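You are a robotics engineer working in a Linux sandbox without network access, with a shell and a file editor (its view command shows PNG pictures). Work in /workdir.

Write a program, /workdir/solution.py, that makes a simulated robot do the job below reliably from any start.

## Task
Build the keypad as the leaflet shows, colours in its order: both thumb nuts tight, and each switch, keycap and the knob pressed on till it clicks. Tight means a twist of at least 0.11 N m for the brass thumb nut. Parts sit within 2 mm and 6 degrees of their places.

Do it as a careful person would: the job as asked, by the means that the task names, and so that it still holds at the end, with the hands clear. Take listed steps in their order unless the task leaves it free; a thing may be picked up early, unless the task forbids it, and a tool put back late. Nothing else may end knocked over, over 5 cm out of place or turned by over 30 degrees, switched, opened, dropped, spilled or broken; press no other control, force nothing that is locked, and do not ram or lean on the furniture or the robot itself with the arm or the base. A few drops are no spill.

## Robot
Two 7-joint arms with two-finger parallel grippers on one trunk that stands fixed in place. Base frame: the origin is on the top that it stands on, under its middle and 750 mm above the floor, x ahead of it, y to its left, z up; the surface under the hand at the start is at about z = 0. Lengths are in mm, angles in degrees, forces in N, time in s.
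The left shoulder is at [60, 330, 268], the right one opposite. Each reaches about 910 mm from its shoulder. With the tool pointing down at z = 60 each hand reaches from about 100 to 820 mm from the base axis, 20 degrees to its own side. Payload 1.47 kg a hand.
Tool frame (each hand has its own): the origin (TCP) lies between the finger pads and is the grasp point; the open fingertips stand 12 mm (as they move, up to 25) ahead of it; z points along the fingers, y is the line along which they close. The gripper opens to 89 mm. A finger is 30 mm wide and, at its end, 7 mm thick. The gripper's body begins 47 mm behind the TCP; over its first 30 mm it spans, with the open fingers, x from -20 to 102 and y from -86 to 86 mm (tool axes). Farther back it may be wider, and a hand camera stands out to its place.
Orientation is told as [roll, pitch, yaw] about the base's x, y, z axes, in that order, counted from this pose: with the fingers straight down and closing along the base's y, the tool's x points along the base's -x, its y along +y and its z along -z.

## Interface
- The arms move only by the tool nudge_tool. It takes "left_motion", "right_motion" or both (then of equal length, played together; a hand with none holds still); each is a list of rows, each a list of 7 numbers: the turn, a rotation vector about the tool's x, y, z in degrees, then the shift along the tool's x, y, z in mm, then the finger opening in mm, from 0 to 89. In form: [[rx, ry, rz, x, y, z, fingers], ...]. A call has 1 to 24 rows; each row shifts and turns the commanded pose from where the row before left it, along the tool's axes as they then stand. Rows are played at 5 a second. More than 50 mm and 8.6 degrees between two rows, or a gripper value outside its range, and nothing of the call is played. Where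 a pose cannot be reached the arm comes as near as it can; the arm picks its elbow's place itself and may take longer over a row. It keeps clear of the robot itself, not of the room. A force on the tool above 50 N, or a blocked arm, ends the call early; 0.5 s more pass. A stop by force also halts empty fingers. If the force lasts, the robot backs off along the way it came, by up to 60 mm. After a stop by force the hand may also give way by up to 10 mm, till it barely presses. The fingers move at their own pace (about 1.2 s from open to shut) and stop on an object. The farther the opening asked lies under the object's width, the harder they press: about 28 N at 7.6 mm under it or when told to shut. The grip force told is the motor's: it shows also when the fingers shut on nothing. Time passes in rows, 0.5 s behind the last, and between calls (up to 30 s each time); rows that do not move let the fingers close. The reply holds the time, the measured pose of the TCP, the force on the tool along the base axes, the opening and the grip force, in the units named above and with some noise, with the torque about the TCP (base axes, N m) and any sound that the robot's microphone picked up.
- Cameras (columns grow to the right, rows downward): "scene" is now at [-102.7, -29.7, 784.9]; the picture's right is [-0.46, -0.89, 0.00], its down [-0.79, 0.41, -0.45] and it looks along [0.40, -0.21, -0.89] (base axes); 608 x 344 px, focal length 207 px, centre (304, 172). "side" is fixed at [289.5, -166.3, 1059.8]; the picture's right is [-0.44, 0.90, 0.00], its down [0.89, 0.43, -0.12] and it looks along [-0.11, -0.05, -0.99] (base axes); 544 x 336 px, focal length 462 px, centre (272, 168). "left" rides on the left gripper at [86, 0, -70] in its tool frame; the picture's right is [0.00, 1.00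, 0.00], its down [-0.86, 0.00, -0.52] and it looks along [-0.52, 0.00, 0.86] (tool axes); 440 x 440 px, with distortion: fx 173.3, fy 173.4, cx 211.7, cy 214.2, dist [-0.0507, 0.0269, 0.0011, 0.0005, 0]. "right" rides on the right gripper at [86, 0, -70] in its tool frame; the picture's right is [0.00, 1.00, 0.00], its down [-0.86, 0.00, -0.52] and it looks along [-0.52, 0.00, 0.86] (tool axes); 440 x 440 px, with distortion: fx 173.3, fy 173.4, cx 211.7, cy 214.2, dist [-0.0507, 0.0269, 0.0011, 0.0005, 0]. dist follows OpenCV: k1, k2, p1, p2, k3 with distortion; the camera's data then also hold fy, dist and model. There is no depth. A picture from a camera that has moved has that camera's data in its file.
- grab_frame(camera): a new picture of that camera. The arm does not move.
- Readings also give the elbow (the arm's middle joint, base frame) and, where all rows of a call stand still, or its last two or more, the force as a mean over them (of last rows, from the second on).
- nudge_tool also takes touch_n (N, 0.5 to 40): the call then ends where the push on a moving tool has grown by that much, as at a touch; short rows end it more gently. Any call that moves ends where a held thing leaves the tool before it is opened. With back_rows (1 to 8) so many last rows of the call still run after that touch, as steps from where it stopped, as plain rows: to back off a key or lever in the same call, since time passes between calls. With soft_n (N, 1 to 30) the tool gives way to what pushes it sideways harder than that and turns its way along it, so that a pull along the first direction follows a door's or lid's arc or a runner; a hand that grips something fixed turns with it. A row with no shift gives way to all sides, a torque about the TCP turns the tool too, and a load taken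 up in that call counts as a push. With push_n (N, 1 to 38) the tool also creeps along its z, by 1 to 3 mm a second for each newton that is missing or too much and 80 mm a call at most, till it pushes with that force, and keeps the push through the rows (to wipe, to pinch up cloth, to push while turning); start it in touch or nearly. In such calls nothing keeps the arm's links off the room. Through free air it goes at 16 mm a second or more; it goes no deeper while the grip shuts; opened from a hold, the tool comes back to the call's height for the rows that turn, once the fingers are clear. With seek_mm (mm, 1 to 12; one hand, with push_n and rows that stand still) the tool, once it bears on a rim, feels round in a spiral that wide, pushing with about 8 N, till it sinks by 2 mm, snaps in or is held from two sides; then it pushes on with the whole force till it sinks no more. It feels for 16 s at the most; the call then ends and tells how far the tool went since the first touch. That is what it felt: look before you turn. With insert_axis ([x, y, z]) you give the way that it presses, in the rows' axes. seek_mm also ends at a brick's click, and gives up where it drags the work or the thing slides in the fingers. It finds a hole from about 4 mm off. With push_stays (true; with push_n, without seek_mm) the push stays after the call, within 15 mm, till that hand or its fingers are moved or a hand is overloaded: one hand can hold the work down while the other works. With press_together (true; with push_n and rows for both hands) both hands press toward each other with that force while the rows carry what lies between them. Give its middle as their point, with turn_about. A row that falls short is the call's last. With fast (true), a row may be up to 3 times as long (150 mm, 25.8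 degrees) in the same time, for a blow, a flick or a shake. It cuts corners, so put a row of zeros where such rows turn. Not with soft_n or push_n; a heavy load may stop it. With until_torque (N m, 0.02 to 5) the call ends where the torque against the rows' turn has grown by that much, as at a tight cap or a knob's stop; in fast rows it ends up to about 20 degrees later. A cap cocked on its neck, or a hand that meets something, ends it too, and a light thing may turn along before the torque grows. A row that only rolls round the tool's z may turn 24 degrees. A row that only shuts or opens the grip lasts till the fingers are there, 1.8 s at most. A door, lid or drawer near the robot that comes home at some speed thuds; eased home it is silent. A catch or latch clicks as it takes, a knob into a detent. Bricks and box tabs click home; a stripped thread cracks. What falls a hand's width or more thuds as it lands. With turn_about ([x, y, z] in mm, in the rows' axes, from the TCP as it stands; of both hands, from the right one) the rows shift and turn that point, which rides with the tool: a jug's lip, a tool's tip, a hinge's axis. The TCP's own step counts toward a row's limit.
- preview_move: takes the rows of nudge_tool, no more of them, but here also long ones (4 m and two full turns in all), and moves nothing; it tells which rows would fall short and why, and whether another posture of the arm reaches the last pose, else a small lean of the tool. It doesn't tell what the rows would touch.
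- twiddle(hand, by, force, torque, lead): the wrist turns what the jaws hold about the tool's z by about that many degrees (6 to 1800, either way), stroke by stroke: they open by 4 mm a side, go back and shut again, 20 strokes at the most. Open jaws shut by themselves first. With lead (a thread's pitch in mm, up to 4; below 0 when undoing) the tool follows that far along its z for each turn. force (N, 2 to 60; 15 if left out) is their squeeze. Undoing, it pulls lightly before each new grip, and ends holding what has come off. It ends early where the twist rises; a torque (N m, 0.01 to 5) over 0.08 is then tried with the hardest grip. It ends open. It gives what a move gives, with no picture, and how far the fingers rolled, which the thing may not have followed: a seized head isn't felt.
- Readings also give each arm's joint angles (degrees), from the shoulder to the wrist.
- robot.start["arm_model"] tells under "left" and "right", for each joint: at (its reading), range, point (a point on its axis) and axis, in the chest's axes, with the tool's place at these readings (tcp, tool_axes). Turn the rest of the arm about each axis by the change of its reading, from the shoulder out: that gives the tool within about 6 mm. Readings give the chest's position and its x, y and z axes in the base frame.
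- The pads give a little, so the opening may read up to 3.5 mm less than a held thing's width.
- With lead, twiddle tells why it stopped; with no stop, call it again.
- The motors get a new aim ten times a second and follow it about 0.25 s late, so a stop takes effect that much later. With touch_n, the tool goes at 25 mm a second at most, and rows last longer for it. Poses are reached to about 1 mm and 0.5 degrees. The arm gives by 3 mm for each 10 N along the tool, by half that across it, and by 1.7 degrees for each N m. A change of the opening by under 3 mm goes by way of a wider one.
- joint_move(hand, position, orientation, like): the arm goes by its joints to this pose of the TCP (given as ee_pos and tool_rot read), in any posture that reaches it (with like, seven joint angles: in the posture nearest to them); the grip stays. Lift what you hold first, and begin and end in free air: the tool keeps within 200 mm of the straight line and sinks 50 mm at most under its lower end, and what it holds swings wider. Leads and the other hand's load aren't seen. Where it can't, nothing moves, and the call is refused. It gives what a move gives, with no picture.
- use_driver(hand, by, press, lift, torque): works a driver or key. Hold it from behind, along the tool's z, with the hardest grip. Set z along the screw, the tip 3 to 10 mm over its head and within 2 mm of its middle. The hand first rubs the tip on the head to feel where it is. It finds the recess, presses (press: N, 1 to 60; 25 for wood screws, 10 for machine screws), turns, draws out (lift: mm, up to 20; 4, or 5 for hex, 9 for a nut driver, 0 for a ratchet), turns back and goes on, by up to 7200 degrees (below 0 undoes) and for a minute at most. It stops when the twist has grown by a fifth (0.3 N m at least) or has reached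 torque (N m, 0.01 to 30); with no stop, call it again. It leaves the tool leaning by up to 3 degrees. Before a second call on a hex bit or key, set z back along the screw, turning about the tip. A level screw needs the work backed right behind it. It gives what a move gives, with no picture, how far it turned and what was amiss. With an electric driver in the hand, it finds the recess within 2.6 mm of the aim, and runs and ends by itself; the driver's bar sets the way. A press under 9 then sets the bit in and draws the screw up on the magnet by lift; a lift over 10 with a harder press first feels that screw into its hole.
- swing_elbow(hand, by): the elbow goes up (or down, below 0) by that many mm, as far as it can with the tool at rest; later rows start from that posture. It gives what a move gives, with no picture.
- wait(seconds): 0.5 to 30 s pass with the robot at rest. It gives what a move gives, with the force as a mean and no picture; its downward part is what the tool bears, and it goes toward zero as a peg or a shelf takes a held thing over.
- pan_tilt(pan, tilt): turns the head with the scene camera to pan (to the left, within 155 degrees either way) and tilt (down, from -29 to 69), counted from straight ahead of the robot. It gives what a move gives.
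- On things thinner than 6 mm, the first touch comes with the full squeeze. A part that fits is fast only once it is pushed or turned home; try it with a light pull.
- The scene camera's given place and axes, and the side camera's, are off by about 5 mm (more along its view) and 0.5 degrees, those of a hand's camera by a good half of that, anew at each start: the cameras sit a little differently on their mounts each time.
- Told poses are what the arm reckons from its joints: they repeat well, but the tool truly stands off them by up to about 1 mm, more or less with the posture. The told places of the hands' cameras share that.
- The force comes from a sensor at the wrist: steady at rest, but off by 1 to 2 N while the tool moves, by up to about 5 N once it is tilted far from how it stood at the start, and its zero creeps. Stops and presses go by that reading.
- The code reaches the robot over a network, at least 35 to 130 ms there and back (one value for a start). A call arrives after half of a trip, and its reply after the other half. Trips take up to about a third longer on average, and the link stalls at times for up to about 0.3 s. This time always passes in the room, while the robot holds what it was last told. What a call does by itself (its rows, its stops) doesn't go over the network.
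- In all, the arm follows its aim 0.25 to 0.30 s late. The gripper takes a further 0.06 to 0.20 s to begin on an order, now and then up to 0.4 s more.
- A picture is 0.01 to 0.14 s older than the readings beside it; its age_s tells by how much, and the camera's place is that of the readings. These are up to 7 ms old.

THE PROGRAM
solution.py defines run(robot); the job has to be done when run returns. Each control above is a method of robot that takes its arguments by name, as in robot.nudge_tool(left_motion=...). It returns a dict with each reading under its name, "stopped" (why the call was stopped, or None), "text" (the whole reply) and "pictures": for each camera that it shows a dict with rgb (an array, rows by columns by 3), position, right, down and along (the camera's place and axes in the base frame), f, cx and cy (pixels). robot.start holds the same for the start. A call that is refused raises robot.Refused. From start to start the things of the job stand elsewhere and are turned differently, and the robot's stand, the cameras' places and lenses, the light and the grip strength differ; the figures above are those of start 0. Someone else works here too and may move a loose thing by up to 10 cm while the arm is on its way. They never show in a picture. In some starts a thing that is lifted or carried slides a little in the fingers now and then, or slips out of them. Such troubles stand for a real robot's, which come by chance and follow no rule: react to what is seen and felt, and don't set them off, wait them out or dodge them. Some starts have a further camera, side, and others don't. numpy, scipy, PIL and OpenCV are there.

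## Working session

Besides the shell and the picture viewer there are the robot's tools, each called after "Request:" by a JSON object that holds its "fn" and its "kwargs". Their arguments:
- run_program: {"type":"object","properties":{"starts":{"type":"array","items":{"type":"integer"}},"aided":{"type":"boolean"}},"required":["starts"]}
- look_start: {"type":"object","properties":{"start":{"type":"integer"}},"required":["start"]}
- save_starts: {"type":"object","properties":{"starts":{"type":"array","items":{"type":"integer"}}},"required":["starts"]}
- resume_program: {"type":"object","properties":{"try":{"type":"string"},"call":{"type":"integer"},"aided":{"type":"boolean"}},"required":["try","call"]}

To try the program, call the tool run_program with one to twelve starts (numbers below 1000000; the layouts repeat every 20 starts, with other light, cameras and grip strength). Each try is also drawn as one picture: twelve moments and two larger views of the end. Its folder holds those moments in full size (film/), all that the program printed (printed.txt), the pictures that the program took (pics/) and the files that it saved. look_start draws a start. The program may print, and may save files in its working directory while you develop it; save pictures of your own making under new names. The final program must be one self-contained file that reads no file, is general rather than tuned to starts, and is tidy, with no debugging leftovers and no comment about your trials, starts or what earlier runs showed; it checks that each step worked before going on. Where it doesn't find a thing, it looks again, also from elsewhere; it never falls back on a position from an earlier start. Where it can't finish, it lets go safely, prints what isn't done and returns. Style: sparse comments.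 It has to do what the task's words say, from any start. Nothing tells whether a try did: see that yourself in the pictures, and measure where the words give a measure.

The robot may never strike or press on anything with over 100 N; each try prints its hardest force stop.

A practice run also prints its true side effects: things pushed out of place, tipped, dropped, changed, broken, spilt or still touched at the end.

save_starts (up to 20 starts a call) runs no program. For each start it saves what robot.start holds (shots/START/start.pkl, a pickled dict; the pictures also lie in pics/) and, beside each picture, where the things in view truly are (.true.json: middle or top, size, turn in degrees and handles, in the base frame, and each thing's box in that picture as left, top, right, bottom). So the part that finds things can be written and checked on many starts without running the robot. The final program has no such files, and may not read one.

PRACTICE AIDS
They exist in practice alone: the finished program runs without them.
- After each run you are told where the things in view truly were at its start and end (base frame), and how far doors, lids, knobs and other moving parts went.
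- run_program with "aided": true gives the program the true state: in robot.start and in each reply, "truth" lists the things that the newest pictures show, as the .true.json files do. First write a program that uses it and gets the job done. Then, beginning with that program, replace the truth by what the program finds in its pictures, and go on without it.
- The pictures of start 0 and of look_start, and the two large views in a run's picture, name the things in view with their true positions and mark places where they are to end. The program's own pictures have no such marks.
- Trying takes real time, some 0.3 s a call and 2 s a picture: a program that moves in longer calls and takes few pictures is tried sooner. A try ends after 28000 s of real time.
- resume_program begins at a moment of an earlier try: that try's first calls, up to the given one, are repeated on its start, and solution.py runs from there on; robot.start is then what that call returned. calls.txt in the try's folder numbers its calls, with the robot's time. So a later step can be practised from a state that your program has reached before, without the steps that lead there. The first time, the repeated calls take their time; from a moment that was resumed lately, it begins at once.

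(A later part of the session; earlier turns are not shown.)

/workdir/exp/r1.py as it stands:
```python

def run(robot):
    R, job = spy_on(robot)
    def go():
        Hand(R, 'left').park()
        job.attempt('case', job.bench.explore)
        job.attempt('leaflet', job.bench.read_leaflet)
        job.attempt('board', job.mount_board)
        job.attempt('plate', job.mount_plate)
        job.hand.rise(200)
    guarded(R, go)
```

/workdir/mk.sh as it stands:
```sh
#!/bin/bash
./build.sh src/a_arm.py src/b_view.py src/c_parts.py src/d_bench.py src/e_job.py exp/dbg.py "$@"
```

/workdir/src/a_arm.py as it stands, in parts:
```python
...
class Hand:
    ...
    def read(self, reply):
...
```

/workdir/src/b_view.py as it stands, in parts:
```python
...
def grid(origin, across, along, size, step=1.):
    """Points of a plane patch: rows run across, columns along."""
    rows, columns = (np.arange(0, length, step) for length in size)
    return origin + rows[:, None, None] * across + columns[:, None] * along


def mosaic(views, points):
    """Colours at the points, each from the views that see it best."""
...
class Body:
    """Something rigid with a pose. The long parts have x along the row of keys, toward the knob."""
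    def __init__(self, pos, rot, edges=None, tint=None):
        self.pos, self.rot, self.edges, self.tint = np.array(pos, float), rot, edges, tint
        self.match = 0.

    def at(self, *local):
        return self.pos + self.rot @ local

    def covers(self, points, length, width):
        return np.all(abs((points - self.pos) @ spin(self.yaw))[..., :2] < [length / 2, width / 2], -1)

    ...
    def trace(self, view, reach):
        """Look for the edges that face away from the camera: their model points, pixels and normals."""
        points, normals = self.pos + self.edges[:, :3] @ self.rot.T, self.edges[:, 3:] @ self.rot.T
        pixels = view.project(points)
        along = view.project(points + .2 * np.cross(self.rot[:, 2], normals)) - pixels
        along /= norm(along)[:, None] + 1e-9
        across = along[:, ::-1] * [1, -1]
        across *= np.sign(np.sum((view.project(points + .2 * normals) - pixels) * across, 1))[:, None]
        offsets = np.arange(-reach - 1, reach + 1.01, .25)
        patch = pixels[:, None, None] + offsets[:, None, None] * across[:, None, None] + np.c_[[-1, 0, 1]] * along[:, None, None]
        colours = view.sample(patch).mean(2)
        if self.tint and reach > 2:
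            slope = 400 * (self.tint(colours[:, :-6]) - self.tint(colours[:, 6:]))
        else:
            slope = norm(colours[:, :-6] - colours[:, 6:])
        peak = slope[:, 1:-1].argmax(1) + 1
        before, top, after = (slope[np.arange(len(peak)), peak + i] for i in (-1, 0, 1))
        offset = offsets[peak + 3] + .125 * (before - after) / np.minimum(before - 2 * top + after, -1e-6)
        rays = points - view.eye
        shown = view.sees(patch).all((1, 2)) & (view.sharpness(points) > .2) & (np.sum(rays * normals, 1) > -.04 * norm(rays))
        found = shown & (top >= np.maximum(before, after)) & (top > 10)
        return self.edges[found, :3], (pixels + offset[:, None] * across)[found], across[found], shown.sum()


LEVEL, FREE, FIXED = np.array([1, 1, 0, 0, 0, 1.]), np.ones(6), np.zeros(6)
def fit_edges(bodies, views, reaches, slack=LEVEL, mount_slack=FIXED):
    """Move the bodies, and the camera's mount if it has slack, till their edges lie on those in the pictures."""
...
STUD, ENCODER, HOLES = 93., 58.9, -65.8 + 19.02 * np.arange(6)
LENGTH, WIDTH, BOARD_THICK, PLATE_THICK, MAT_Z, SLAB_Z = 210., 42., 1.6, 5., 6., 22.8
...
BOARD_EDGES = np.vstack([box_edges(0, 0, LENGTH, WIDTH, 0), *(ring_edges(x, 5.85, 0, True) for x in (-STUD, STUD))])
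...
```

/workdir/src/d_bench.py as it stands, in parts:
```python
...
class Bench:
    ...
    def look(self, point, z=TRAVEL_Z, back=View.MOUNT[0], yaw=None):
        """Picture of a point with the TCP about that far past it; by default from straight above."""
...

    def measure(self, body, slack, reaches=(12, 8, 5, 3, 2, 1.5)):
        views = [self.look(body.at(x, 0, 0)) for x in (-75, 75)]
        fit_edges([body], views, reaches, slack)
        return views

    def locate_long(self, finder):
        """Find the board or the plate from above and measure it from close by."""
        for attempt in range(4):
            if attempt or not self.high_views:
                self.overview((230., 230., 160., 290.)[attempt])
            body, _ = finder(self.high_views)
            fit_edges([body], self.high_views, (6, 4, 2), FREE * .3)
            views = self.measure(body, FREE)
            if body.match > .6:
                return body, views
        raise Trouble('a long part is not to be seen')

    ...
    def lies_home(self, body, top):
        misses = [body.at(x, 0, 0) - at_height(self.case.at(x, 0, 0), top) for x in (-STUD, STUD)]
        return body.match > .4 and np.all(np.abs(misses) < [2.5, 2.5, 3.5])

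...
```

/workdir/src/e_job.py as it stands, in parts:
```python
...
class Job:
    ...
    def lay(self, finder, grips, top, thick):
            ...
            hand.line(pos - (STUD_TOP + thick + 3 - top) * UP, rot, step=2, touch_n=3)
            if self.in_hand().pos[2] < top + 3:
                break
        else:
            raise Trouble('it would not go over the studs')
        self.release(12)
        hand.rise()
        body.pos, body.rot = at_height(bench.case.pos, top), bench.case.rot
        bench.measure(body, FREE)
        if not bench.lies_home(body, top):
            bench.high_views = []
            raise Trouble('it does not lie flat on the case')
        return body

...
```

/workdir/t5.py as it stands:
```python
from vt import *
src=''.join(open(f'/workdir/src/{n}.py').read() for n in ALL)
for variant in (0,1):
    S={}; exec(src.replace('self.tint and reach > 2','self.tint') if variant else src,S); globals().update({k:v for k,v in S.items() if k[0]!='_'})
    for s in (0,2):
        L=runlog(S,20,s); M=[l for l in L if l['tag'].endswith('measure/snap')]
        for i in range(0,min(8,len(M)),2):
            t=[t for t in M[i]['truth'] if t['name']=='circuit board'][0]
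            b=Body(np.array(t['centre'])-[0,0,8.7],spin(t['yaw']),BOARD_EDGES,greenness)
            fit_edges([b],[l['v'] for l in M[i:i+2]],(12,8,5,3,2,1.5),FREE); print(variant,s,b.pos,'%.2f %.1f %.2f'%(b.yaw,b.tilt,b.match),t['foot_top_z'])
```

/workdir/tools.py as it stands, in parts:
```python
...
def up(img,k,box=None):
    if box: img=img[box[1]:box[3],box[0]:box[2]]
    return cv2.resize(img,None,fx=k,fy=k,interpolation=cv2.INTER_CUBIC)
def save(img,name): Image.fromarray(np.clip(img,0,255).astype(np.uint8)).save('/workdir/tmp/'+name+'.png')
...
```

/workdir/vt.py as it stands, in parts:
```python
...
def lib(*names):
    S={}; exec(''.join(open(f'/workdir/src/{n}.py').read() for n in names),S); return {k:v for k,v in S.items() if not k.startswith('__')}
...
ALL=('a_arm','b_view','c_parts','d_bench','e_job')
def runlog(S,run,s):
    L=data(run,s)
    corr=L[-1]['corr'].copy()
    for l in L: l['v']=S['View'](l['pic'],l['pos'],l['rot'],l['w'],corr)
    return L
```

```bash
cd /workdir; sed -i "s|l\['tag'\].endswith('measure/snap')|'measure' in l['tag']|" t5.py; python3 t5.py
```

```text
0 0 [ 198.98 -160.2    17.53] -90.01 1.0 0.92 [16.0, 37.0]
0 0 [ 293.48 -284.61   28.45] -90.15 1.6 0.87 [24.0, 45.0]
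0 0 [ 293.5  -284.68   29.29] -90.05 5.8 0.85 [24.0, 45.0]
0 0 [ 293.74 -284.65   29.38] -90.05 4.3 0.88 [24.0, 45.0]
0 2 [168.02  46.36   7.26] -96.40 1.0 0.94 [6.0, 27.0]
0 2 [ 293.02 -185.22   27.86] -90.07 1.2 0.79 [24.0, 45.0]
0 2 [ 292.79 -185.02   28.56] -90.04 0.7 0.71 [24.0, 45.0]
0 2 [ 293.07 -185.25   28.42] -90.07 5.1 0.77 [24.0, 45.0]
1 0 [ 199.03 -160.1    16.83] -89.76 1.1 0.68 [16.0, 37.0]
1 0 [ 294.13 -284.87   26.98] -90.07 7.9 0.81 [24.0, 45.0]
1 0 [ 293.39 -284.52   27.06] -90.03 1.6 0.85 [24.0, 45.0]
1 0 [ 293.69 -284.63   26.93] -90.06 1.8 0.86 [24.0, 45.0]
1 2 [167.43  46.24   8.58] -96.43 2.9 0.87 [6.0, 27.0]
1 2 [ 293.09 -185.65   26.22] -89.98 0.3 0.83 [24.0, 45.0]
1 2 [ 292.81 -185.03   27.29] -89.93 1.1 0.76 [24.0, 45.0]
1 2 [ 292.99 -185.57   26.6 ] -90.05 0.5 0.76 [24.0, 45.0]
```

```bash
cd /workdir; python3 - <<'E'
b=open('src/b_view.py').read()
b=b.replace("        self.match = 0.\n","        self.match, self.plain_reach = 0., 2.\n").replace("if self.tint and reach > 2:","if self.tint and reach > self.plain_reach:")
open('src/b_view.py','w').write(b)
d=open('src/d_bench.py').read()
old=d[d.index("    def measure("):d.index("    def locate_long(")]
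d=d.replace(old,'''    def measure(self, body):
        views = [self.look(body.at(*offset, 0)) for offset in ((-80, -40), (0, 0), (80, 40))]
        if self.case.covers(body.pos, 60, 30):
            body.plain_reach = 0  # on the case only its colour tells the board's rim from the case's
        fit_edges([body], views, (12, 8, 5, 3, 2, 1.5), FREE)
        return views

''').replace("self.measure(body, FREE)","self.measure(body)").replace("< [2.5, 2.5, 3.5]","< [2.5, 2.5, 5]")
open('src/d_bench.py','w').write(d)
e=open('src/e_job.py').read()
e=e.replace("bench.measure(body, FREE)","bench.measure(body)")
open('src/e_job.py','w').write(e)
E
./mk.sh exp/r1.py; cat > lg.sh <<'E'
#!/bin/bash
# lg.sh RUN PATTERN [WIDTH]
for d in $(ls -d runs/$(printf %03d $1)_* | sort -V); do echo "--- $d"; grep -E "$2" $d/log.txt | sed 's/  */ /g;s/\[ /[/g;s/ \]/]/g' | cut -c1-${3:-170}; done
E
chmod +x lg.sh
```

```text
(no output)
```

Request:
{"fn": "run_program", "kwargs": {"starts": [4,9,11,15,16,18,19,5], "aided": true}}

```text
start 4: the program ran to its end; ended at 326 s after 257 calls; force stops 0; side effects: none; picture: runs/021_start4/film.png
truly, at the start (base frame, mm): circuit board middle [191.0, -36.0, 22.0], turned 86.0 degrees; switch plate middle [199.0, -410.0, 19.0], turned -90.0 degrees; brass thumb nut middle [157.0, -1.0, 6.0], turned 6.0 degrees; brass thumb nut middle [201.0, -565.0, 12.0], turned -90.0 degrees; green key switch middle [309.0, -490.0, 14.0], turned -86.0 degrees; green keycap middle [307.0, 30.0, 12.0], turned 41.0 degrees; red key switch middle [271.0, -2.0, 14.0], turned 81.0 degrees; red keycap middle [259.0, -440.0, 12.0], turned -83.0 degrees; yellow key switch middle [259.0, -490.0, 14.0], turned -81.0 degrees; yellow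 keycap middle [287.0, -65.0, 12.0], turned 51.0 degrees; blue key switch middle [266.0, 65.0, 7.0], turned -8.0 degrees; blue keycap middle [298.0, -445.0, 12.0], turned 118.0 degrees; white key switch middle [322.0, -18.0, 14.0], turned -154.0 degrees; white keycap middle [319.0, -560.0, 12.0], turned -142.0 degrees; purple key switch middle [259.0, -540.0, 14.0], turned -100.0 degrees; purple keycap middle [257.0, -127.0, 12.0], turned 137.0 degrees
truly, at the end (base frame, mm): circuit board middle [293.0, -286.0, 34.0], turned -90.0 degrees; switch plate middle [230.0, -410.0, 14.0], turned -91.0 degrees; brass thumb nut middle [157.0, -1.0, 6.0], turned 6.0 degrees; brass thumb nut middle [201.0, -565.0, 12.0], turned -90.0 degrees; green key switch middle [309.0, -490.0, 14.0], turned -86.0 degrees; green keycap middle [307.0, 30.0, 12.0], turned 41.0 degrees; red key switch middle [271.0, -2.0, 14.0], turned 81.0 degrees; red keycap middle [259.0, -440.0, 12.0], turned -91.0 degrees; yellow key switch middle [263.0, -490.0, 14.0], turned -95.0 degrees; yellow keycap middle [287.0, -65.0, 12.0], turned 51.0 degrees; blue key switch middle [266.0, 65.0, 7.0], turned -8.0 degrees; blue keycap middle [298.0, -445.0, 12.0], turned 118.0 degrees; white key switch middle [322.0, -18.0, 14.0], turned -154.0 degrees; white keycap middle [319.0, -560.0, 12.0], turned -142.0 degrees; purple key switch middle [259.0, -540.0, 14.0], turned -100.0 degrees; purple keycap middle [257.0, -127.0, 12.0], turned 137.0 degrees
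board: it would not go over the studs
plate: it would not go over the studs
plate: the fingers did not get it
plate: the fingers met something
plate: the fingers met something
plate: the fingers met something
plate: the fingers met something
Traceback (most recent call last):
  File "solution.py", line 1484, in guarded
    try: f()
         ~^^
  File "solution.py", line 1495, in go
    job.attempt('plate', job.mount_plate)
    ~~~~~~~~~~~^^^^^^^^^^^^^^^^^^^^^^^^^^
  File "solution.py", line 1441, in g
    try: r = f(*a, **k)
             ~^^^^^^^^^
  File "solution.py", line 1396, in attempt
    raise Trouble(title)
<run_path>.Trouble: plate

clock 325.8

start 9: the program ran to its end; ended at 130 s after 85 calls; force stops 0; side effects: none; picture: runs/021_start9/film.png
truly, at the start (base frame, mm): circuit board middle [182.0, -142.0, 26.0], turned -111.0 degrees; switch plate middle [199.0, -410.0, 19.0], turned -90.0 degrees; brass thumb nut middle [180.0, 41.0, 12.0], turned -150.0 degrees; brass thumb nut middle [297.0, -570.0, 12.0], turned 162.0 degrees; green key switch middle [309.0, -490.0, 14.0], turned -86.0 degrees; green keycap middle [219.0, -273.0, 12.0], turned 30.0 degrees; red key switch middle [228.0, 27.0, 14.0], turned 140.0 degrees; red keycap middle [259.0, -440.0, 12.0], turned -83.0 degrees; yellow key switch middle [175.0, -555.0, 14.0], turned -38.0 degrees; yellow keycap middle [303.0, 22.0, 12.0], turned -8.0 degrees; blue key switch middle [273.0, 55.0, 8.0], turned 171.0 degrees; blue keycap middle [297.0, -445.0, 12.0], turned -115.0 degrees; white key switch middle [324.0, -146.0, 14.0], turned -101.0 degrees; white keycap middle [323.0, -524.0, 12.0], turned -5.0 degrees; purple key switch middle [251.0, -544.0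, 14.0], turned 46.0 degrees; purple keycap middle [259.0, -30.0, 12.0], turned -80.0 degrees
truly, at the end (base frame, mm): circuit board middle [293.0, -285.0, 34.0], turned -90.0 degrees; switch plate middle [292.0, -285.0, 28.0], turned -90.0 degrees; brass thumb nut middle [180.0, 41.0, 12.0], turned -150.0 degrees; brass thumb nut middle [297.0, -570.0, 12.0], turned 162.0 degrees; green key switch middle [309.0, -490.0, 14.0], turned -86.0 degrees; green keycap middle [219.0, -273.0, 12.0], turned 30.0 degrees; red key switch middle [228.0, 27.0, 14.0], turned 140.0 degrees; red keycap middle [259.0, -440.0, 12.0], turned -83.0 degrees; yellow key switch middle [175.0, -555.0, 14.0], turned -38.0 degrees; yellow keycap middle [303.0, 22.0, 12.0], turned -8.0 degrees; blue key switch middle [273.0, 55.0, 8.0], turned 171.0 degrees; blue keycap middle [297.0, -445.0, 12.0], turned -115.0 degrees; white key switch middle [324.0, -146.0, 14.0], turned -101.0 degrees; white keycap middle [323.0, -524.0, 12.0], turned -5.0 degrees; purple key switch middle [251.0, -544.0, 14.0], turned 46.0 degrees; purple keycap middle [259.0, -30.0, 12.0], turned -80.0 degrees
clock 129.5

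start 11: the program ran to its end; ended at 159 s after 127 calls; force stops 0; side effects: none; picture: runs/021_start11/film.png
truly, at the start (base frame, mm): circuit board middle [158.0, -170.0, 15.0], turned -92.0 degrees; switch plate middle [199.0, -410.0, 19.0], turned -90.0 degrees; brass thumb nut middle [320.0, -88.0, 12.0], turned 48.0 degrees; brass thumb nut middle [201.0, -565.0, 12.0], turned -90.0 degrees; green key switch middle [309.0, -490.0, 14.0], turned -86.0 degrees; green keycap middle [257.0, 37.0, 12.0], turned 22.0 degrees; red key switch middle [210.0, -224.0, 14.0], turned 10.0 degrees; red keycap middle [259.0, -440.0, 12.0], turned -83.0 degrees; yellow key switch middle [259.0, -490.0, 14.0], turned -81.0 degrees; yellow keycap middle [161.0, 33.0, 10.0], turned -142.0 degrees; blue key switch middle [325.0, 40.0, 14.0], turned -21.0 degrees; blue keycap middle [309.0, -440.0, 12.0], turned -87.0 degrees; white key switch middle [236.0, -172.0, 14.0], turned 156.0 degrees; white keycap middle [321.0, -564.0, 12.0], turned -66.0 degrees; purple key switch middle [278.0, -556.0, 14.0], turned -80.0 degrees; purple keycap middle [240.0, -112.0, 12.0], turned 13.0 degrees
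truly, at the end (base frame, mm): circuit board middle [293.0, -285.0, 34.0], turned -90.0 degrees; switch plate middle [293.0, -285.0, 28.0], turned -90.0 degrees; brass thumb nut middle [320.0, -88.0, 12.0], turned 48.0 degrees; brass thumb nut middle [201.0, -565.0, 12.0], turned -90.0 degrees; green key switch middle [309.0, -490.0, 14.0], turned -86.0 degrees; green keycap middle [257.0, 37.0, 12.0], turned 22.0 degrees; red key switch middle [210.0, -224.0, 14.0], turned 10.0 degrees; red keycap middle [259.0, -440.0, 12.0], turned -83.0 degrees; yellow key switch middle [259.0, -490.0, 14.0], turned -81.0 degrees; yellow keycap middle [161.0, 33.0, 10.0], turned -142.0 degrees; blue key switch middle [325.0, 40.0, 14.0], turned -21.0 degrees; blue keycap middle [309.0, -440.0, 12.0], turned -87.0 degrees; white key switch middle [236.0, -172.0, 14.0], turned 155.0 degrees; white keycap middle [321.0, -564.0, 12.0], turned -66.0 degrees; purple key switch middle [278.0, -556.0, 14.0], turned -80.0 degrees; purple keycap middle [240.0, -112.0, 12.0], turned 13.0 degrees
board: the arm cannot get there
board: the arm cannot get there
board: no free way for the arm
clock 159.1

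start 15: the program ran to its end; ended at 219 s after 192 calls; force stops 0; side effects: none; picture: runs/021_start15/film.png
truly, at the start (base frame, mm): circuit board middle [317.0, 122.0, 23.0], turned -175.0 degrees; switch plate middle [199.0, -310.0, 19.0], turned -90.0 degrees; brass thumb nut middle [247.0, 86.0, 12.0], turned -90.0 degrees; brass thumb nut middle [207.0, -440.0, 12.0], turned -60.0 degrees; green key switch middle [309.0, -390.0, 14.0], turned -86.0 degrees; green keycap middle [159.0, -20.0, 9.0], turned 3.0 degrees; red key switch middle [145.0, 143.0, 7.0], turned 60.0 degrees; red keycap middle [259.0, -340.0, 12.0], turned -83.0 degrees; yellow key switch middle [259.0, -390.0, 14.0], turned -81.0 degrees; yellow keycap middle [263.0, 155.0, 9.0], turned -11.0 degrees; blue key switch middle [307.0, 37.0, 14.0], turned -109.0 degrees; blue keycap middle [324.0, -354.0, 12.0], turned -173.0 degrees; white key switch middle [187.0, -176.0, 14.0], turned 89.0 degrees; white keycap middle [309.0, -440.0, 12.0], turned -96.0 degrees; purple key switch middle [259.0, -440.0, 14.0], turned -100.0 degrees; purple keycap middle [254.0, -18.0, 12.0], turned 44.0 degrees
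truly, at the end (base frame, mm): circuit board middle [317.0, 122.0, 23.0], turned -175.0 degrees; switch plate middle [199.0, -310.0, 19.0], turned -90.0 degrees; brass thumb nut middle [247.0, 86.0, 12.0], turned -90.0 degrees; brass thumb nut middle [207.0, -440.0, 12.0], turned -60.0 degrees; green key switch middle [309.0, -390.0, 14.0], turned -86.0 degrees; green keycap middle [159.0, -20.0, 9.0], turned 3.0 degrees; red key switch middle [145.0, 143.0, 7.0], turned 60.0 degrees; red keycap middle [259.0, -340.0, 12.0], turned -83.0 degrees; yellow key switch middle [259.0, -390.0, 14.0], turned -81.0 degrees; yellow keycap middle [263.0, 155.0, 9.0], turned -11.0 degrees; blue key switch middle [307.0, 37.0, 14.0], turned -109.0 degrees; blue keycap middle [324.0, -354.0, 12.0], turned -173.0 degrees; white key switch middle [187.0, -176.0, 14.0], turned 89.0 degrees; white keycap middle [309.0, -440.0, 12.0], turned -96.0 degrees; purple key switch middle [259.0, -440.0, 14.0], turned -100.0 degrees; purple keycap middle [254.0, -18.0, 12.0], turned 44.0 degrees
board: a long part is not to be seen
board: a long part is not to be seen
board: the arm cannot get there
board: the arm cannot get there
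board: the arm cannot get there
board: the arm cannot get there
Traceback (most recent call last):
  File "solution.py", line 1484, in guarded
    try: f()
         ~^^
  File "solution.py", line 1494, in go
    job.attempt('board', job.mount_board)
    ~~~~~~~~~~~^^^^^^^^^^^^^^^^^^^^^^^^^^
  File "solution.py", line 1441, in g
    try: r = f(*a, **k)
             ~^^^^^^^^^
  File "solution.py", line 1396, in attempt
    raise Trouble(title)
<run_path>.Trouble: board

clock 219.3

start 16: the program ran to its end; ended at 98 s after 157 calls; force stops 0; side effects: none; picture: runs/021_start16/film.png
truly, at the start (base frame, mm): circuit board middle [159.0, 26.0, 15.0], turned 91.0 degrees; switch plate middle [199.0, -310.0, 19.0], turned -90.0 degrees; brass thumb nut middle [290.0, -21.0, 12.0], turned -46.0 degrees; brass thumb nut middle [251.0, -446.0, 12.0], turned 27.0 degrees; green key switch middle [177.0, -462.0, 14.0], turned -126.0 degrees; green keycap middle [219.0, -112.0, 12.0], turned 101.0 degrees; red key switch middle [325.0, 75.0, 14.0], turned 28.0 degrees; red keycap middle [192.0, -167.0, 12.0], turned -68.0 degrees; yellow key switch middle [261.0, -333.0, 14.0], turned -138.0 degrees; yellow keycap middle [156.0, -117.0, 9.0], turned -159.0 degrees; blue key switch middle [230.0, -182.0, 14.0], turned -145.0 degrees; blue keycap middle [309.0, -340.0, 12.0], turned -87.0 degrees; white key switch middle [226.0, -76.0, 14.0], turned 47.0 degrees; white keycap middle [312.0, -378.0, 12.0], turned 60.0 degrees; purple key switch middle [271.0, -400.0, 14.0], turned 169.0 degrees; purple keycap middle [283.0, 139.0, 12.0], turned -64.0 degrees
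truly, at the end (base frame, mm): circuit board middle [159.0, 26.0, 15.0], turned 91.0 degrees; switch plate middle [199.0, -310.0, 19.0], turned -90.0 degrees; brass thumb nut middle [290.0, -21.0, 12.0], turned -46.0 degrees; brass thumb nut middle [251.0, -446.0, 12.0], turned 27.0 degrees; green key switch middle [177.0, -462.0, 14.0], turned -126.0 degrees; green keycap middle [219.0, -112.0, 12.0], turned 101.0 degrees; red key switch middle [325.0, 75.0, 14.0], turned 28.0 degrees; red keycap middle [192.0, -167.0, 12.0], turned -68.0 degrees; yellow key switch middle [261.0, -333.0, 14.0], turned -138.0 degrees; yellow keycap middle [156.0, -117.0, 9.0], turned -159.0 degrees; blue key switch middle [230.0, -182.0, 14.0], turned -145.0 degrees; blue keycap middle [309.0, -340.0, 12.0], turned -87.0 degrees; white key switch middle [226.0, -76.0, 14.0], turned 47.0 degrees; white keycap middle [312.0, -378.0, 12.0], turned 60.0 degrees; purple key switch middle [271.0, -400.0, 14.0], turned 169.0 degrees; purple keycap middle [283.0, 139.0, 12.0], turned -64.0 degrees
board: no free way for the arm
board: no free way for the arm
board: no free way for the arm
board: no free way for the arm
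board: no free way for the arm
board: no free way for the arm
Traceback (most recent call last):
  File "solution.py", line 1484, in guarded
    try: f()
         ~^^
  File "solution.py", line 1494, in go
    job.attempt('board', job.mount_board)
    ~~~~~~~~~~~^^^^^^^^^^^^^^^^^^^^^^^^^^
  File "solution.py", line 1441, in g
    try: r = f(*a, **k)
             ~^^^^^^^^^
  File "solution.py", line 1396, in attempt
    raise Trouble(title)
<run_path>.Trouble: board

clock 97.5

start 18: the program ran to its end; ended at 159 s after 116 calls; force stops 0; side effects: none; picture: runs/021_start18/film.png
truly, at the start (base frame, mm): circuit board middle [182.0, -103.0, 24.0], turned 3.0 degrees; switch plate middle [199.0, -410.0, 19.0], turned -90.0 degrees; brass thumb nut middle [175.0, -28.0, 12.0], turned 11.0 degrees; brass thumb nut middle [196.0, -551.0, 12.0], turned -5.0 degrees; green key switch middle [317.0, -474.0, 14.0], turned -138.0 degrees; green keycap middle [160.0, 18.0, 10.0], turned -77.0 degrees; red key switch middle [245.0, 4.0, 14.0], turned -63.0 degrees; red keycap middle [259.0, -440.0, 12.0], turned -83.0 degrees; yellow key switch middle [259.0, -490.0, 14.0], turned -81.0 degrees; yellow keycap middle [253.0, -51.0, 12.0], turned 102.0 degrees; blue key switch middle [219.0, -31.0, 14.0], turned 126.0 degrees; blue keycap middle [309.0, -440.0, 12.0], turned -87.0 degrees; white key switch middle [324.0, -133.0, 14.0], turned 73.0 degrees; white keycap middle [309.0, -540.0, 12.0], turned -96.0 degrees; purple key switch middle [252.0, -529.0, 14.0], turned 96.0 degrees; purple keycap middle [320.0, -1.0, 12.0], turned -134.0 degrees
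truly, at the end (base frame, mm): circuit board middle [293.0, -285.0, 34.0], turned -90.0 degrees; switch plate middle [293.0, -286.0, 28.0], turned -90.0 degrees; brass thumb nut middle [175.0, -28.0, 12.0], turned 11.0 degrees; brass thumb nut middle [196.0, -551.0, 12.0], turned -5.0 degrees; green key switch middle [317.0, -474.0, 14.0], turned -138.0 degrees; green keycap middle [160.0, 18.0, 10.0], turned -78.0 degrees; red key switch middle [245.0, 4.0, 14.0], turned -63.0 degrees; red keycap middle [259.0, -440.0, 12.0], turned -83.0 degrees; yellow key switch middle [259.0, -490.0, 14.0], turned -81.0 degrees; yellow keycap middle [253.0, -51.0, 12.0], turned 102.0 degrees; blue key switch middle [219.0, -31.0, 14.0], turned 126.0 degrees; blue keycap middle [309.0, -440.0, 12.0], turned -87.0 degrees; white key switch middle [324.0, -133.0, 14.0], turned 73.0 degrees; white keycap middle [309.0, -540.0, 12.0], turned -96.0 degrees; purple key switch middle [252.0, -529.0, 14.0], turned 96.0 degrees; purple keycap middle [320.0, -1.0, 12.0], turned -134.0 degrees
board: it would not go over the studs
clock 159.3

start 19: the program ran to its end; ended at 108 s after 80 calls; force stops 0; side effects: none; picture: runs/021_start19/film.png
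truly, at the start (base frame, mm): circuit board middle [176.0, -73.0, 16.0], turned 5.0 degrees; switch plate middle [199.0, -410.0, 19.0], turned -90.0 degrees; brass thumb nut middle [319.0, 39.0, 12.0], turned -116.0 degrees; brass thumb nut middle [176.0, -556.0, 12.0], turned 19.0 degrees; green key switch middle [309.0, -490.0, 14.0], turned -86.0 degrees; green keycap middle [243.0, 42.0, 12.0], turned -20.0 degrees; red key switch middle [316.0, -70.0, 14.0], turned -31.0 degrees; red keycap middle [242.0, -421.0, 12.0], turned 6.0 degrees; yellow key switch middle [273.0, -481.0, 14.0], turned 118.0 degrees; yellow keycap middle [191.0, 29.0, 12.0], turned 45.0 degrees; blue key switch middle [216.0, -158.0, 14.0], turned -141.0 degrees; blue keycap middle [309.0, -440.0, 12.0], turned -87.0 degrees; white key switch middle [325.0, -115.0, 14.0], turned -105.0 degrees; white keycap middle [309.0, -540.0, 12.0], turned -96.0 degrees; purple key switch middle [227.0, -563.0, 14.0], turned -108.0 degrees; purple keycap middle [261.0, 0.0, 12.0], turned -40.0 degrees
truly, at the end (base frame, mm): circuit board middle [292.0, -286.0, 34.0], turned -90.0 degrees; switch plate middle [293.0, -285.0, 28.0], turned -90.0 degrees; brass thumb nut middle [319.0, 39.0, 12.0], turned -116.0 degrees; brass thumb nut middle [176.0, -556.0, 12.0], turned 19.0 degrees; green key switch middle [309.0, -490.0, 14.0], turned -86.0 degrees; green keycap middle [243.0, 42.0, 12.0], turned -20.0 degrees; red key switch middle [316.0, -70.0, 14.0], turned -31.0 degrees; red keycap middle [242.0, -421.0, 12.0], turned 6.0 degrees; yellow key switch middle [273.0, -481.0, 14.0], turned 118.0 degrees; yellow keycap middle [191.0, 29.0, 12.0], turned 45.0 degrees; blue key switch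 middle [216.0, -158.0, 14.0], turned -141.0 degrees; blue keycap middle [309.0, -440.0, 12.0], turned -87.0 degrees; white key switch middle [325.0, -115.0, 14.0], turned -105.0 degrees; white keycap middle [309.0, -540.0, 12.0], turned -96.0 degrees; purple key switch middle [227.0, -563.0, 14.0], turned -108.0 degrees; purple keycap middle [261.0, 0.0, 12.0], turned -40.0 degrees
clock 108.0

start 5: the program ran to its end; ended at 117 s after 81 calls; force stops 0; side effects: none; picture: runs/021_start5/film.png
truly, at the start (base frame, mm): circuit board middle [186.0, -149.0, 26.0], turned 104.0 degrees; switch plate middle [199.0, -410.0, 19.0], turned -90.0 degrees; brass thumb nut middle [249.0, 57.0, 8.0], turned -2.0 degrees; brass thumb nut middle [201.0, -565.0, 12.0], turned -90.0 degrees; green key switch middle [309.0, -490.0, 14.0], turned -86.0 degrees; green keycap middle [245.0, -68.0, 12.0], turned 21.0 degrees; red key switch middle [286.0, -27.0, 14.0], turned -43.0 degrees; red keycap middle [259.0, -440.0, 12.0], turned -83.0 degrees; yellow key switch middle [259.0, -490.0, 14.0], turned -81.0 degrees; yellow keycap middle [287.0, 15.0, 12.0], turned -4.0 degrees; blue key switch middle [193.0, -13.0, 14.0], turned -50.0 degrees; blue keycap middle [309.0, -440.0, 12.0], turned -87.0 degrees; white key switch middle [309.0, -130.0, 14.0], turned -84.0 degrees; white keycap middle [309.0, -540.0, 12.0], turned -96.0 degrees; purple key switch middle [259.0, -540.0, 14.0], turned -100.0 degrees; purple keycap middle [236.0, 2.0, 12.0], turned -99.0 degrees
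truly, at the end (base frame, mm): circuit board middle [293.0, -285.0, 34.0], turned -90.0 degrees; switch plate middle [293.0, -286.0, 28.0], turned -90.0 degrees; brass thumb nut middle [249.0, 57.0, 8.0], turned -2.0 degrees; brass thumb nut middle [201.0, -565.0, 12.0], turned -90.0 degrees; green key switch middle [309.0, -490.0, 14.0], turned -86.0 degrees; green keycap middle [245.0, -68.0, 12.0], turned 21.0 degrees; red key switch middle [286.0, -27.0, 14.0], turned -43.0 degrees; red keycap middle [259.0, -440.0, 12.0], turned -83.0 degrees; yellow key switch middle [259.0, -490.0, 14.0], turned -81.0 degrees; yellow keycap middle [287.0, 15.0, 12.0], turned -5.0 degrees; blue key switch middle [193.0, -13.0, 14.0], turned -50.0 degrees; blue keycap middle [309.0, -440.0, 12.0], turned -87.0 degrees; white key switch middle [309.0, -130.0, 14.0], turned -84.0 degrees; white keycap middle [309.0, -540.0, 12.0], turned -96.0 degrees; purple key switch middle [259.0, -540.0, 14.0], turned -100.0 degrees; purple keycap middle [236.0, 2.0, 12.0], turned -100.0 degrees
clock 117.2
```

```bash
cd /workdir; ./lg.sh 21 "explore|in hand|touch_n|release|REFUSED" 135 | sed 's/stopped in.*//;s/\* nudge_tool {.touch_n.: .}/touch/' | head -90
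```

```text
--- runs/021_start4
 26 #20 explore 1.76 [293.41 -284.9 22.8] -90.05 0.91 [251.35 -285.18 6.] [-3.53 1.1 -0.31 0.06 0.15 -0.12] 8
 55 #42 in hand [-1.37 -1.17 -1.29] [-0.49 -0.03 0.29] 0.65 [292.18 -283.57 63.14] ([293.0, -285.0, 73.0], -90.0, 2)
 58 #44 touch [294.2, -344.8, 67.0] [-0.4, -0.2, 1.0] 
 60 #46 touch [293.7, -346.2, 67.6] [-0.2, 0.3, 0.6] 
 62 #48 touch [294.3, -344.1, 67.2] [-0.5, -0.2, 0.3] 
 65 #50 touch [295.1, -345.6, 67.7] [-0.1, -0.1, 0.5] 
 67 #52 touch [293.4, -344.8, 66.6] [-0.6, 0.4, -0.4] 
 69 #54 touch [293.6, -347.0, 67.5] [-0.2, -0.5, 0.3] 
 72 #56 touch [293.6, -343.2, 66.5] [-0.1, -0.4, -0.5] 
 79 #61 release [195.6 25.1 35.7] [-0.1 -0.2 -0.3] [191.57 -36.66 12.66] 4.1
 100 #80 in hand [-1. -0.41 -0.97] [-0.19 -0.33 -0.04] 0.65 [292.88 -284.79 64.01] ([293.0, -286.0, 74.0], -90.0, 1)
 102 #82 touch [294.0, -345.1, 66.7] [-0.1, 0.2, 0.4] 
 104 #84 touch [293.7, -345.1, 66.8] [0.0, 0.5, -0.1] 
 107 #86 touch [293.5, -344.4, 65.8] [-0.1, -0.1, -0.4] 
 109 #88 touch [294.7, -345.0, 67.1] [-0.5, -0.1, 0.7] 
 113 #90 release [292.8 -344.5 51.4] [0. 0. 0.] [292.43 -284.51 25.23] 0.19
 151 #116 in hand [-0.18 -0.31 -0.39] [-0.29 0.69 0.03] 0.85 [292.92 -284.57 64.55] ([295.0, -285.0, 62.0], -90.0, 1)
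 153 #118 touch [294.0, -285.0, 65.3] [0.1, 0.3, -0.1] 
 155 #120 touch [292.7, -286.0, 65.2] [-0.2, 0.1, -0.3] 
 157 #122 touch [294.2, -284.3, 66.7] [-0.2, -0.2, -1.0] 
 159 #124 touch [294.1, -284.5, 66.4] [-0.1, 0.0, -1.3] 
 161 #126 touch [293.3, -285.2, 65.4] [0.4, -0.1, -0.2] 
 163 #128 touch [293.5, -286.6, 65.7] [-0.2, -0.2, -0.6] 
 165 #130 touch [294.1, -282.6, 65.3] [0.4, -0.1, 0.1] 
 171 #134 release [198. -409. 41.9] [-0.2 0.1 -0.9] [197.58 -409.08 21.95] 0.62
 230 #181 touch [240.6, -428.4, 48.1] [-0.3, -0.1, 0.1] 
 262 #206 touch [240.6, -428.6, 48.7] [-0.4, 0.0, 1.0] 
 292 #230 touch [240.6, -428.6, 48.8] [-0.4, -0.2, 0.5] 
 324 #255 touch [239.7, -428.9, 48.1] [-0.2, -0.3, -0.4] 
--- runs/021_start5
 27 #20 explore 1.66 [292.83 -284.9 22.8] -90.0 0.91 [250.81 -284.58 6.] [2.99 2.52 -1.57 -0.23 0.22 -0.01] 8
 62 #42 in hand [-0.02 0.33 -0.26] [0.02 -0.15 -0.68] 0.86 [293.43 -285.06 64.85] ([294.0, -285.0, 75.0], -90.0, 1)
 66 #44 release [293.1 -343.6 52.2] [0.1 0.4 -0.3] [292.72 -285.06 25.34] 0.18
 105 #70 in hand [0.07 -0.16 0.39] [1.95 -0.15 -0.09] 0.93 [292.91 -285.78 65.49] ([293.0, -286.0, 63.0], -90.0, 1)
 108 #72 release [293.9 -285.3 51.] [0.2 0.6 0.2] [293.06 -285.22 31.51] 0.16
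--- runs/021_start9
 27 #20 explore 1.59 [293.08 -284.98 22.8] -90.03 0.91 [251.03 -284.84 6.] [1.91 -0.05 -1.55 -0.1 -0.06 0.04] 8
 72 #45 in hand [-0.04 0.01 -1.21] [-0.01 -0.49 -0.1] 0.89 [293.06 -284.56 63.56] ([293.0, -285.0, 73.0], -90.0, 1)
 76 #47 release [293.2 -343.1 53.4] [-0.2 -0.3 0.] [293.11 -284.32 26.38] 0.12
 109 #70 in hand [-0.4 0.23 0.3] [0.8 0.22 0.15] 0.95 [293.92 -284.5 65.51] ([293.0, -285.0, 62.0], -90.0, 1)
 113 #72 touch [293.5, -306.3, 64.0] [-0.4, 1.9, -1.5] 
 115 #74 touch [293.1, -306.7, 64.7] [-0.6, 0.9, -0.4] 
 119 #76 touch [292.8, -305.4, 50.3] [0.3, 0.2, -0.6] 
 119 #76 release [292.8 -305.4 50.3] [0.3 0.2 -0.6] [292.87 -284.47 31.33] 0.27
--- runs/021_start11
 28 #20 explore 1.88 [292.48 -284.64 22.8] -90.05 0.89 [250.34 -284.77 6.] [-0.88 2.28 5.57 0.26 0.14 -0.04] 8
 62 #46 REFUSED joint_move it found no way there; nothing moved
 69 #48 REFUSED joint_move it found no way there; nothing moved
 72 #49 REFUSED joint_move it found no way there; nothing moved
 73 #50 REFUSED joint_move it found no way there; nothing moved
 74 #51 REFUSED joint_move it found no way there; nothing moved
 76 #52 REFUSED joint_move it found no way there; nothing moved
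 77 #53 REFUSED joint_move it found no way there; nothing moved
 82 #55 REFUSED joint_move it found no way there; nothing moved
 85 #56 REFUSED joint_move it found no way there; nothing moved
 86 #57 REFUSED joint_move it found no way there; nothing moved
 88 #58 REFUSED joint_move it found no way there; nothing moved
 93 #64 REFUSED joint_move it found no way there; nothing moved
 96 #66 REFUSED joint_move it found no way there; nothing moved
 112 #77 in hand [-0.03 0.25 -1.24] [0.03 -0.54 -0.34] 0.88 [291.7 -284.97 63.53] ([292.0, -285.0, 73.0], -90.0, 1)
 115 #79 release [292.5 -343.8 52.6] [0.4 0.1 0.8] [292.34 -284.38 26.04] 0.22
 146 #103 in hand [-0.19 -0.06 0.51] [-0.39 -0.04 -0.12] 0.88 [292.34 -284.42 65.7] ([293.0, -285.0, 63.0], -90.0, 1)
 150 #105 release [292.5 -285.5 50.1] [-0.1 0.3 -0.4] [292.57 -285.15 31.39] 0.04
--- runs/021_start15
 33 #24 explore 2.04 [292.83 -184.94 22.8] -89.95 0.92 [250.82 -185.46 6.] [-2.12 -0.7 1.32 -0.63 0.08 0.04] 10
--- runs/021_start16
 34 #24 explore 2.24 [292.97 -184.98 22.8] -90.07 0.94 [250.99 -185.06 6.] [0.15 -1.02 1.56 -0.45 0.1 0.3] 10
 46 #31 REFUSED joint_move it found no way there; nothing moved
 47 #32 REFUSED joint_move it found no way there; nothing moved
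 48 #33 REFUSED joint_move it found no way there; nothing moved
 49 #34 REFUSED joint_move it found no way there; nothing moved
 50 #35 REFUSED joint_move it found no way there; nothing moved
 53 #38 REFUSED joint_move it found no way there; nothing moved
 54 #39 REFUSED joint_move it found no way there; nothing moved
 54 #39 REFUSED joint_move it found no way there; nothing moved
 55 #40 REFUSED joint_move it found no way there; nothing moved
 55 #40 REFUSED joint_move it found no way there; nothing moved
 56 #41 REFUSED joint_move it found no way there; nothing moved
 56 #41 REFUSED joint_move it found no way there; nothing moved
 57 #42 REFUSED joint_move it found no way there; nothing moved
 59 #45 REFUSED joint_move it found no way there; nothing moved
 60 #46 REFUSED joint_move it found no way there; nothing moved
 60 #46 REFUSED joint_move it found no way there; nothing moved
 61 #47 REFUSED joint_move it found no way there; nothing moved
 63 #50 REFUSED joint_move it found no way there; nothing moved
 64 #51 REFUSED joint_move it found no way there; nothing moved
 64 #51 REFUSED joint_move it found no way there; nothing moved
 65 #52 REFUSED joint_move it found no way there; nothing moved
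 65 #52 REFUSED joint_move it found no way there; nothing moved
```

```bash
cd /workdir; sed -n 28,46p runs/021_start16/calls.txt | cut -c1-210; ./lg.sh 21 "measure|plan|refit|fold" 150 | sed -n '/start15/,/start16/p' | head -24; ./lg.sh 21 "." 150 | sed -n '/start4$/,/start5/p' | grep -v touch | sed -n 5,34p
```

```text
28 40.8 s grab_frame
29 43.3 s joint_move
30 44.6 s joint_move
31 45.7 s joint_move
32 47.1 s nudge_tool
33 48.1 s joint_move
34 49.1 s joint_move
35 50.1 s joint_move
36 51.3 s nudge_tool
37 52.1 s nudge_tool
38 52.8 s nudge_tool
39 53.8 s joint_move
40 54.7 s joint_move
41 56.0 s joint_move
42 56.9 s joint_move
43 57.8 s nudge_tool
44 58.5 s nudge_tool
45 59.3 s nudge_tool
46 60.2 s joint_move
--- runs/021_start15
 47 #36 measure 0.46 [274.7 116.83 18.83] -176.93 16.14 0.3 ([317.0, 122.0, 23.0], -175.0, 4)
 64 #51 measure 0.39 [268.93 121.23 -14.75] 177.6 12.0 0.24 ([317.0, 122.0, 23.0], -175.0, 4)
 85 #68 measure 0.41 [274.11 116.86 19.95] -174.84 20.42 0.4 ([317.0, 122.0, 23.0], -175.0, 4)
 100 #83 measure 0.41 [261.94 123.26 2.85] 177.36 12.09 0.24 ([317.0, 122.0, 23.0], -175.0, 4)
 106 #89 measure 0.39 [269.62 120.25 -13.28] 176.98 13.27 0.2 ([317.0, 122.0, 23.0], -175.0, 4)
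 121 #104 measure 0.38 [267.38 114.74 -23.22] 174.63 22.83 0.24 ([317.0, 122.0, 23.0], -175.0, 4)
 142 #121 measure 0.37 [266.83 116.63 15.36] -174.77 14.38 0.45 ([317.0, 122.0, 23.0], -175.0, 4)
 157 #136 measure 0.36 [268.85 117.28 10.71] -175.12 3.72 0.5 ([317.0, 122.0, 23.0], -175.0, 4)
 163 #142 measure 0.34 [269.18 117.28 11.19] -175.07 3.48 0.52 ([317.0, 122.0, 23.0], -175.0, 4)
 179 #157 measure 0.36 [269.4 114.18 -21.39] 174.46 28.16 0.24 ([317.0, 122.0, 23.0], -175.0, 4)
 201 #174 measure 0.33 [318.07 121.35 14.25] -175.16 3.41 0.83 ([317.0, 122.0, 23.0], -175.0, 4)
 207 #180 measure 0.35 [318.22 121.48 14.4] -175.15 3.98 0.78 ([317.0, 122.0, 23.0], -175.0, 4)
 213 #186 measure 0.35 [317.92 121.45 13.96] -175.12 3.84 0.79 ([317.0, 122.0, 23.0], -175.0, 4)
 219 #192 measure 0.32 [317.87 121.74 14.77] -175.06 4.23 0.81 ([317.0, 122.0, 23.0], -175.0, 4)
--- runs/021_start16
 33 #24 leaflet 0.12 ('green', 'red', 'yellow', 'blue', 'white', 'purple')
 33 #24 == board
 42 #32 measure 0.49 [191.19 -36.49 12.74] -93.78 4.07 0.84 ([191.0, -36.0, 22.0], 86.0, 4)
 42 #32 plan 0.05 [-58.9 -0. 26.22] (12, 26) flip False yaw -93.86
 46 #35 refit True [191.11 -36.55 12.98] 86.29 3.96 0.85 ([191.0, -36.0, 22.0], 86.0, 4)
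 52 #39 took 11.6
 55 #42 in hand [-1.37 -1.17 -1.29] [-0.49 -0.03 0.29] 0.65 [292.18 -283.57 63.14] ([293.0, -285.0, 73.0], -90.0, 2)
 72 #56 RECOVER
 72 #57 set down
 79 #61 release [195.6 25.1 35.7] [-0.1 -0.2 -0.3] [191.57 -36.66 12.66] 4.1
 87 #70 measure 0.31 [191.32 -34.87 12.11] -94.1 4.08 0.89 ([191.0, -35.0, 21.0], 86.0, 4)
 87 #70 plan 0.08 [-58.9 -0. 26.22] (12, 26) flip False yaw -94.08
 90 #73 refit True [191.12 -35.14 12.67] 86.08 3.67 0.85 ([191.0, -35.0, 21.0], 86.0, 4)
 96 #77 took 11.6
 100 #80 in hand [-1. -0.41 -0.97] [-0.19 -0.33 -0.04] 0.65 [292.88 -284.79 64.01] ([293.0, -286.0, 74.0], -90.0, 1)
 113 #90 release [292.8 -344.5 51.4] [0. 0. 0.] [292.43 -284.51 25.23] 0.19
 119 #98 measure 0.29 [292.83 -285.16 25.22] -89.81 1.8 0.78 ([293.0, -286.0, 34.0], -90.0, 0)
 119 #98 == plate
 131 #100 fold True
 137 #106 measure 0.59 [197.58 -409.07 22.22] -90.0 0.33 0.9 ([199.0, -410.0, 19.0], -90.0, 0)
 137 #106 plan 0.55 [-0. 0. 19.47] (42.0, 58) flip True yaw -270.0
 142 #109 refit True [197.58 -409.1 22.04] -90.05 0.5 0.91 ([199.0, -410.0, 19.0], -90.0, 0)
 147 #113 took 42.0
 151 #116 in hand [-0.18 -0.31 -0.39] [-0.29 0.69 0.03] 0.85 [292.92 -284.57 64.55] ([295.0, -285.0, 62.0], -90.0, 1)
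 165 #130 RECOVER
 166 #131 set down
 171 #134 release [198. -409. 41.9] [-0.2 0.1 -0.9] [197.58 -409.08 21.95] 0.62
 193 #151 measure 0.59 [198.56 -408.76 22.07] -89.99 0.7 0.69 ([199.0, -410.0, 19.0], -90.0, 0)
 193 #151 plan 0.37 [-0. -0. 19.47] (42.0, 50) flip True yaw -89.98
 195 #153 refit True [198.13 -408.8 22.13] -89.78 2.53 0.7 ([199.0, -410.0, 19.0], -90.0, 0)
```

```bash
cd /workdir; cat > t5.py <<'E'
from vt import *
S=lib(*ALL); globals().update(S)
ims=[]
for s in (4,5,18):
    L=runlog(S,21,s); H=[l for l in L if l['held']]
    for l in (H[0],H[-1]):
        ims.append(up(l['v'].rgb,1.6,(100,0,330,300)))
L=runlog(S,21,9); l=[l for l in L if l['held']][0]
b=Body(l['pos']+l['rot']@l['held'][0],l['rot']@l['held'][1],BOARD_EDGES,greenness); fit_edges([b],[l['v']],(5,3,2,1.5),FREE*.1)
im=mosaic([l['v']],grid(b.at(-80,-25,0),b.rot[:,1],b.rot[:,0],(50,190),1/7.)); im=np.ascontiguousarray(im.clip(0,255).astype(np.uint8))
for x in HOLES: cv2.drawMarker(im,(int((x+80)*7),int(25*7)+70),(255,0,0),0,12)
a=np.hstack([ims[i] for i in (0,1,2,3)]); out=np.zeros((a.shape[0]+350,max(a.shape[1],im.shape[1]),3)); out[:a.shape[0],:a.shape[1]]=a; out[a.shape[0]:a.shape[0]+im.shape[0],:im.shape[1]]=im[:350]; save(out,'a')
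E
python3 t5.py
```

```text
(no output)
```

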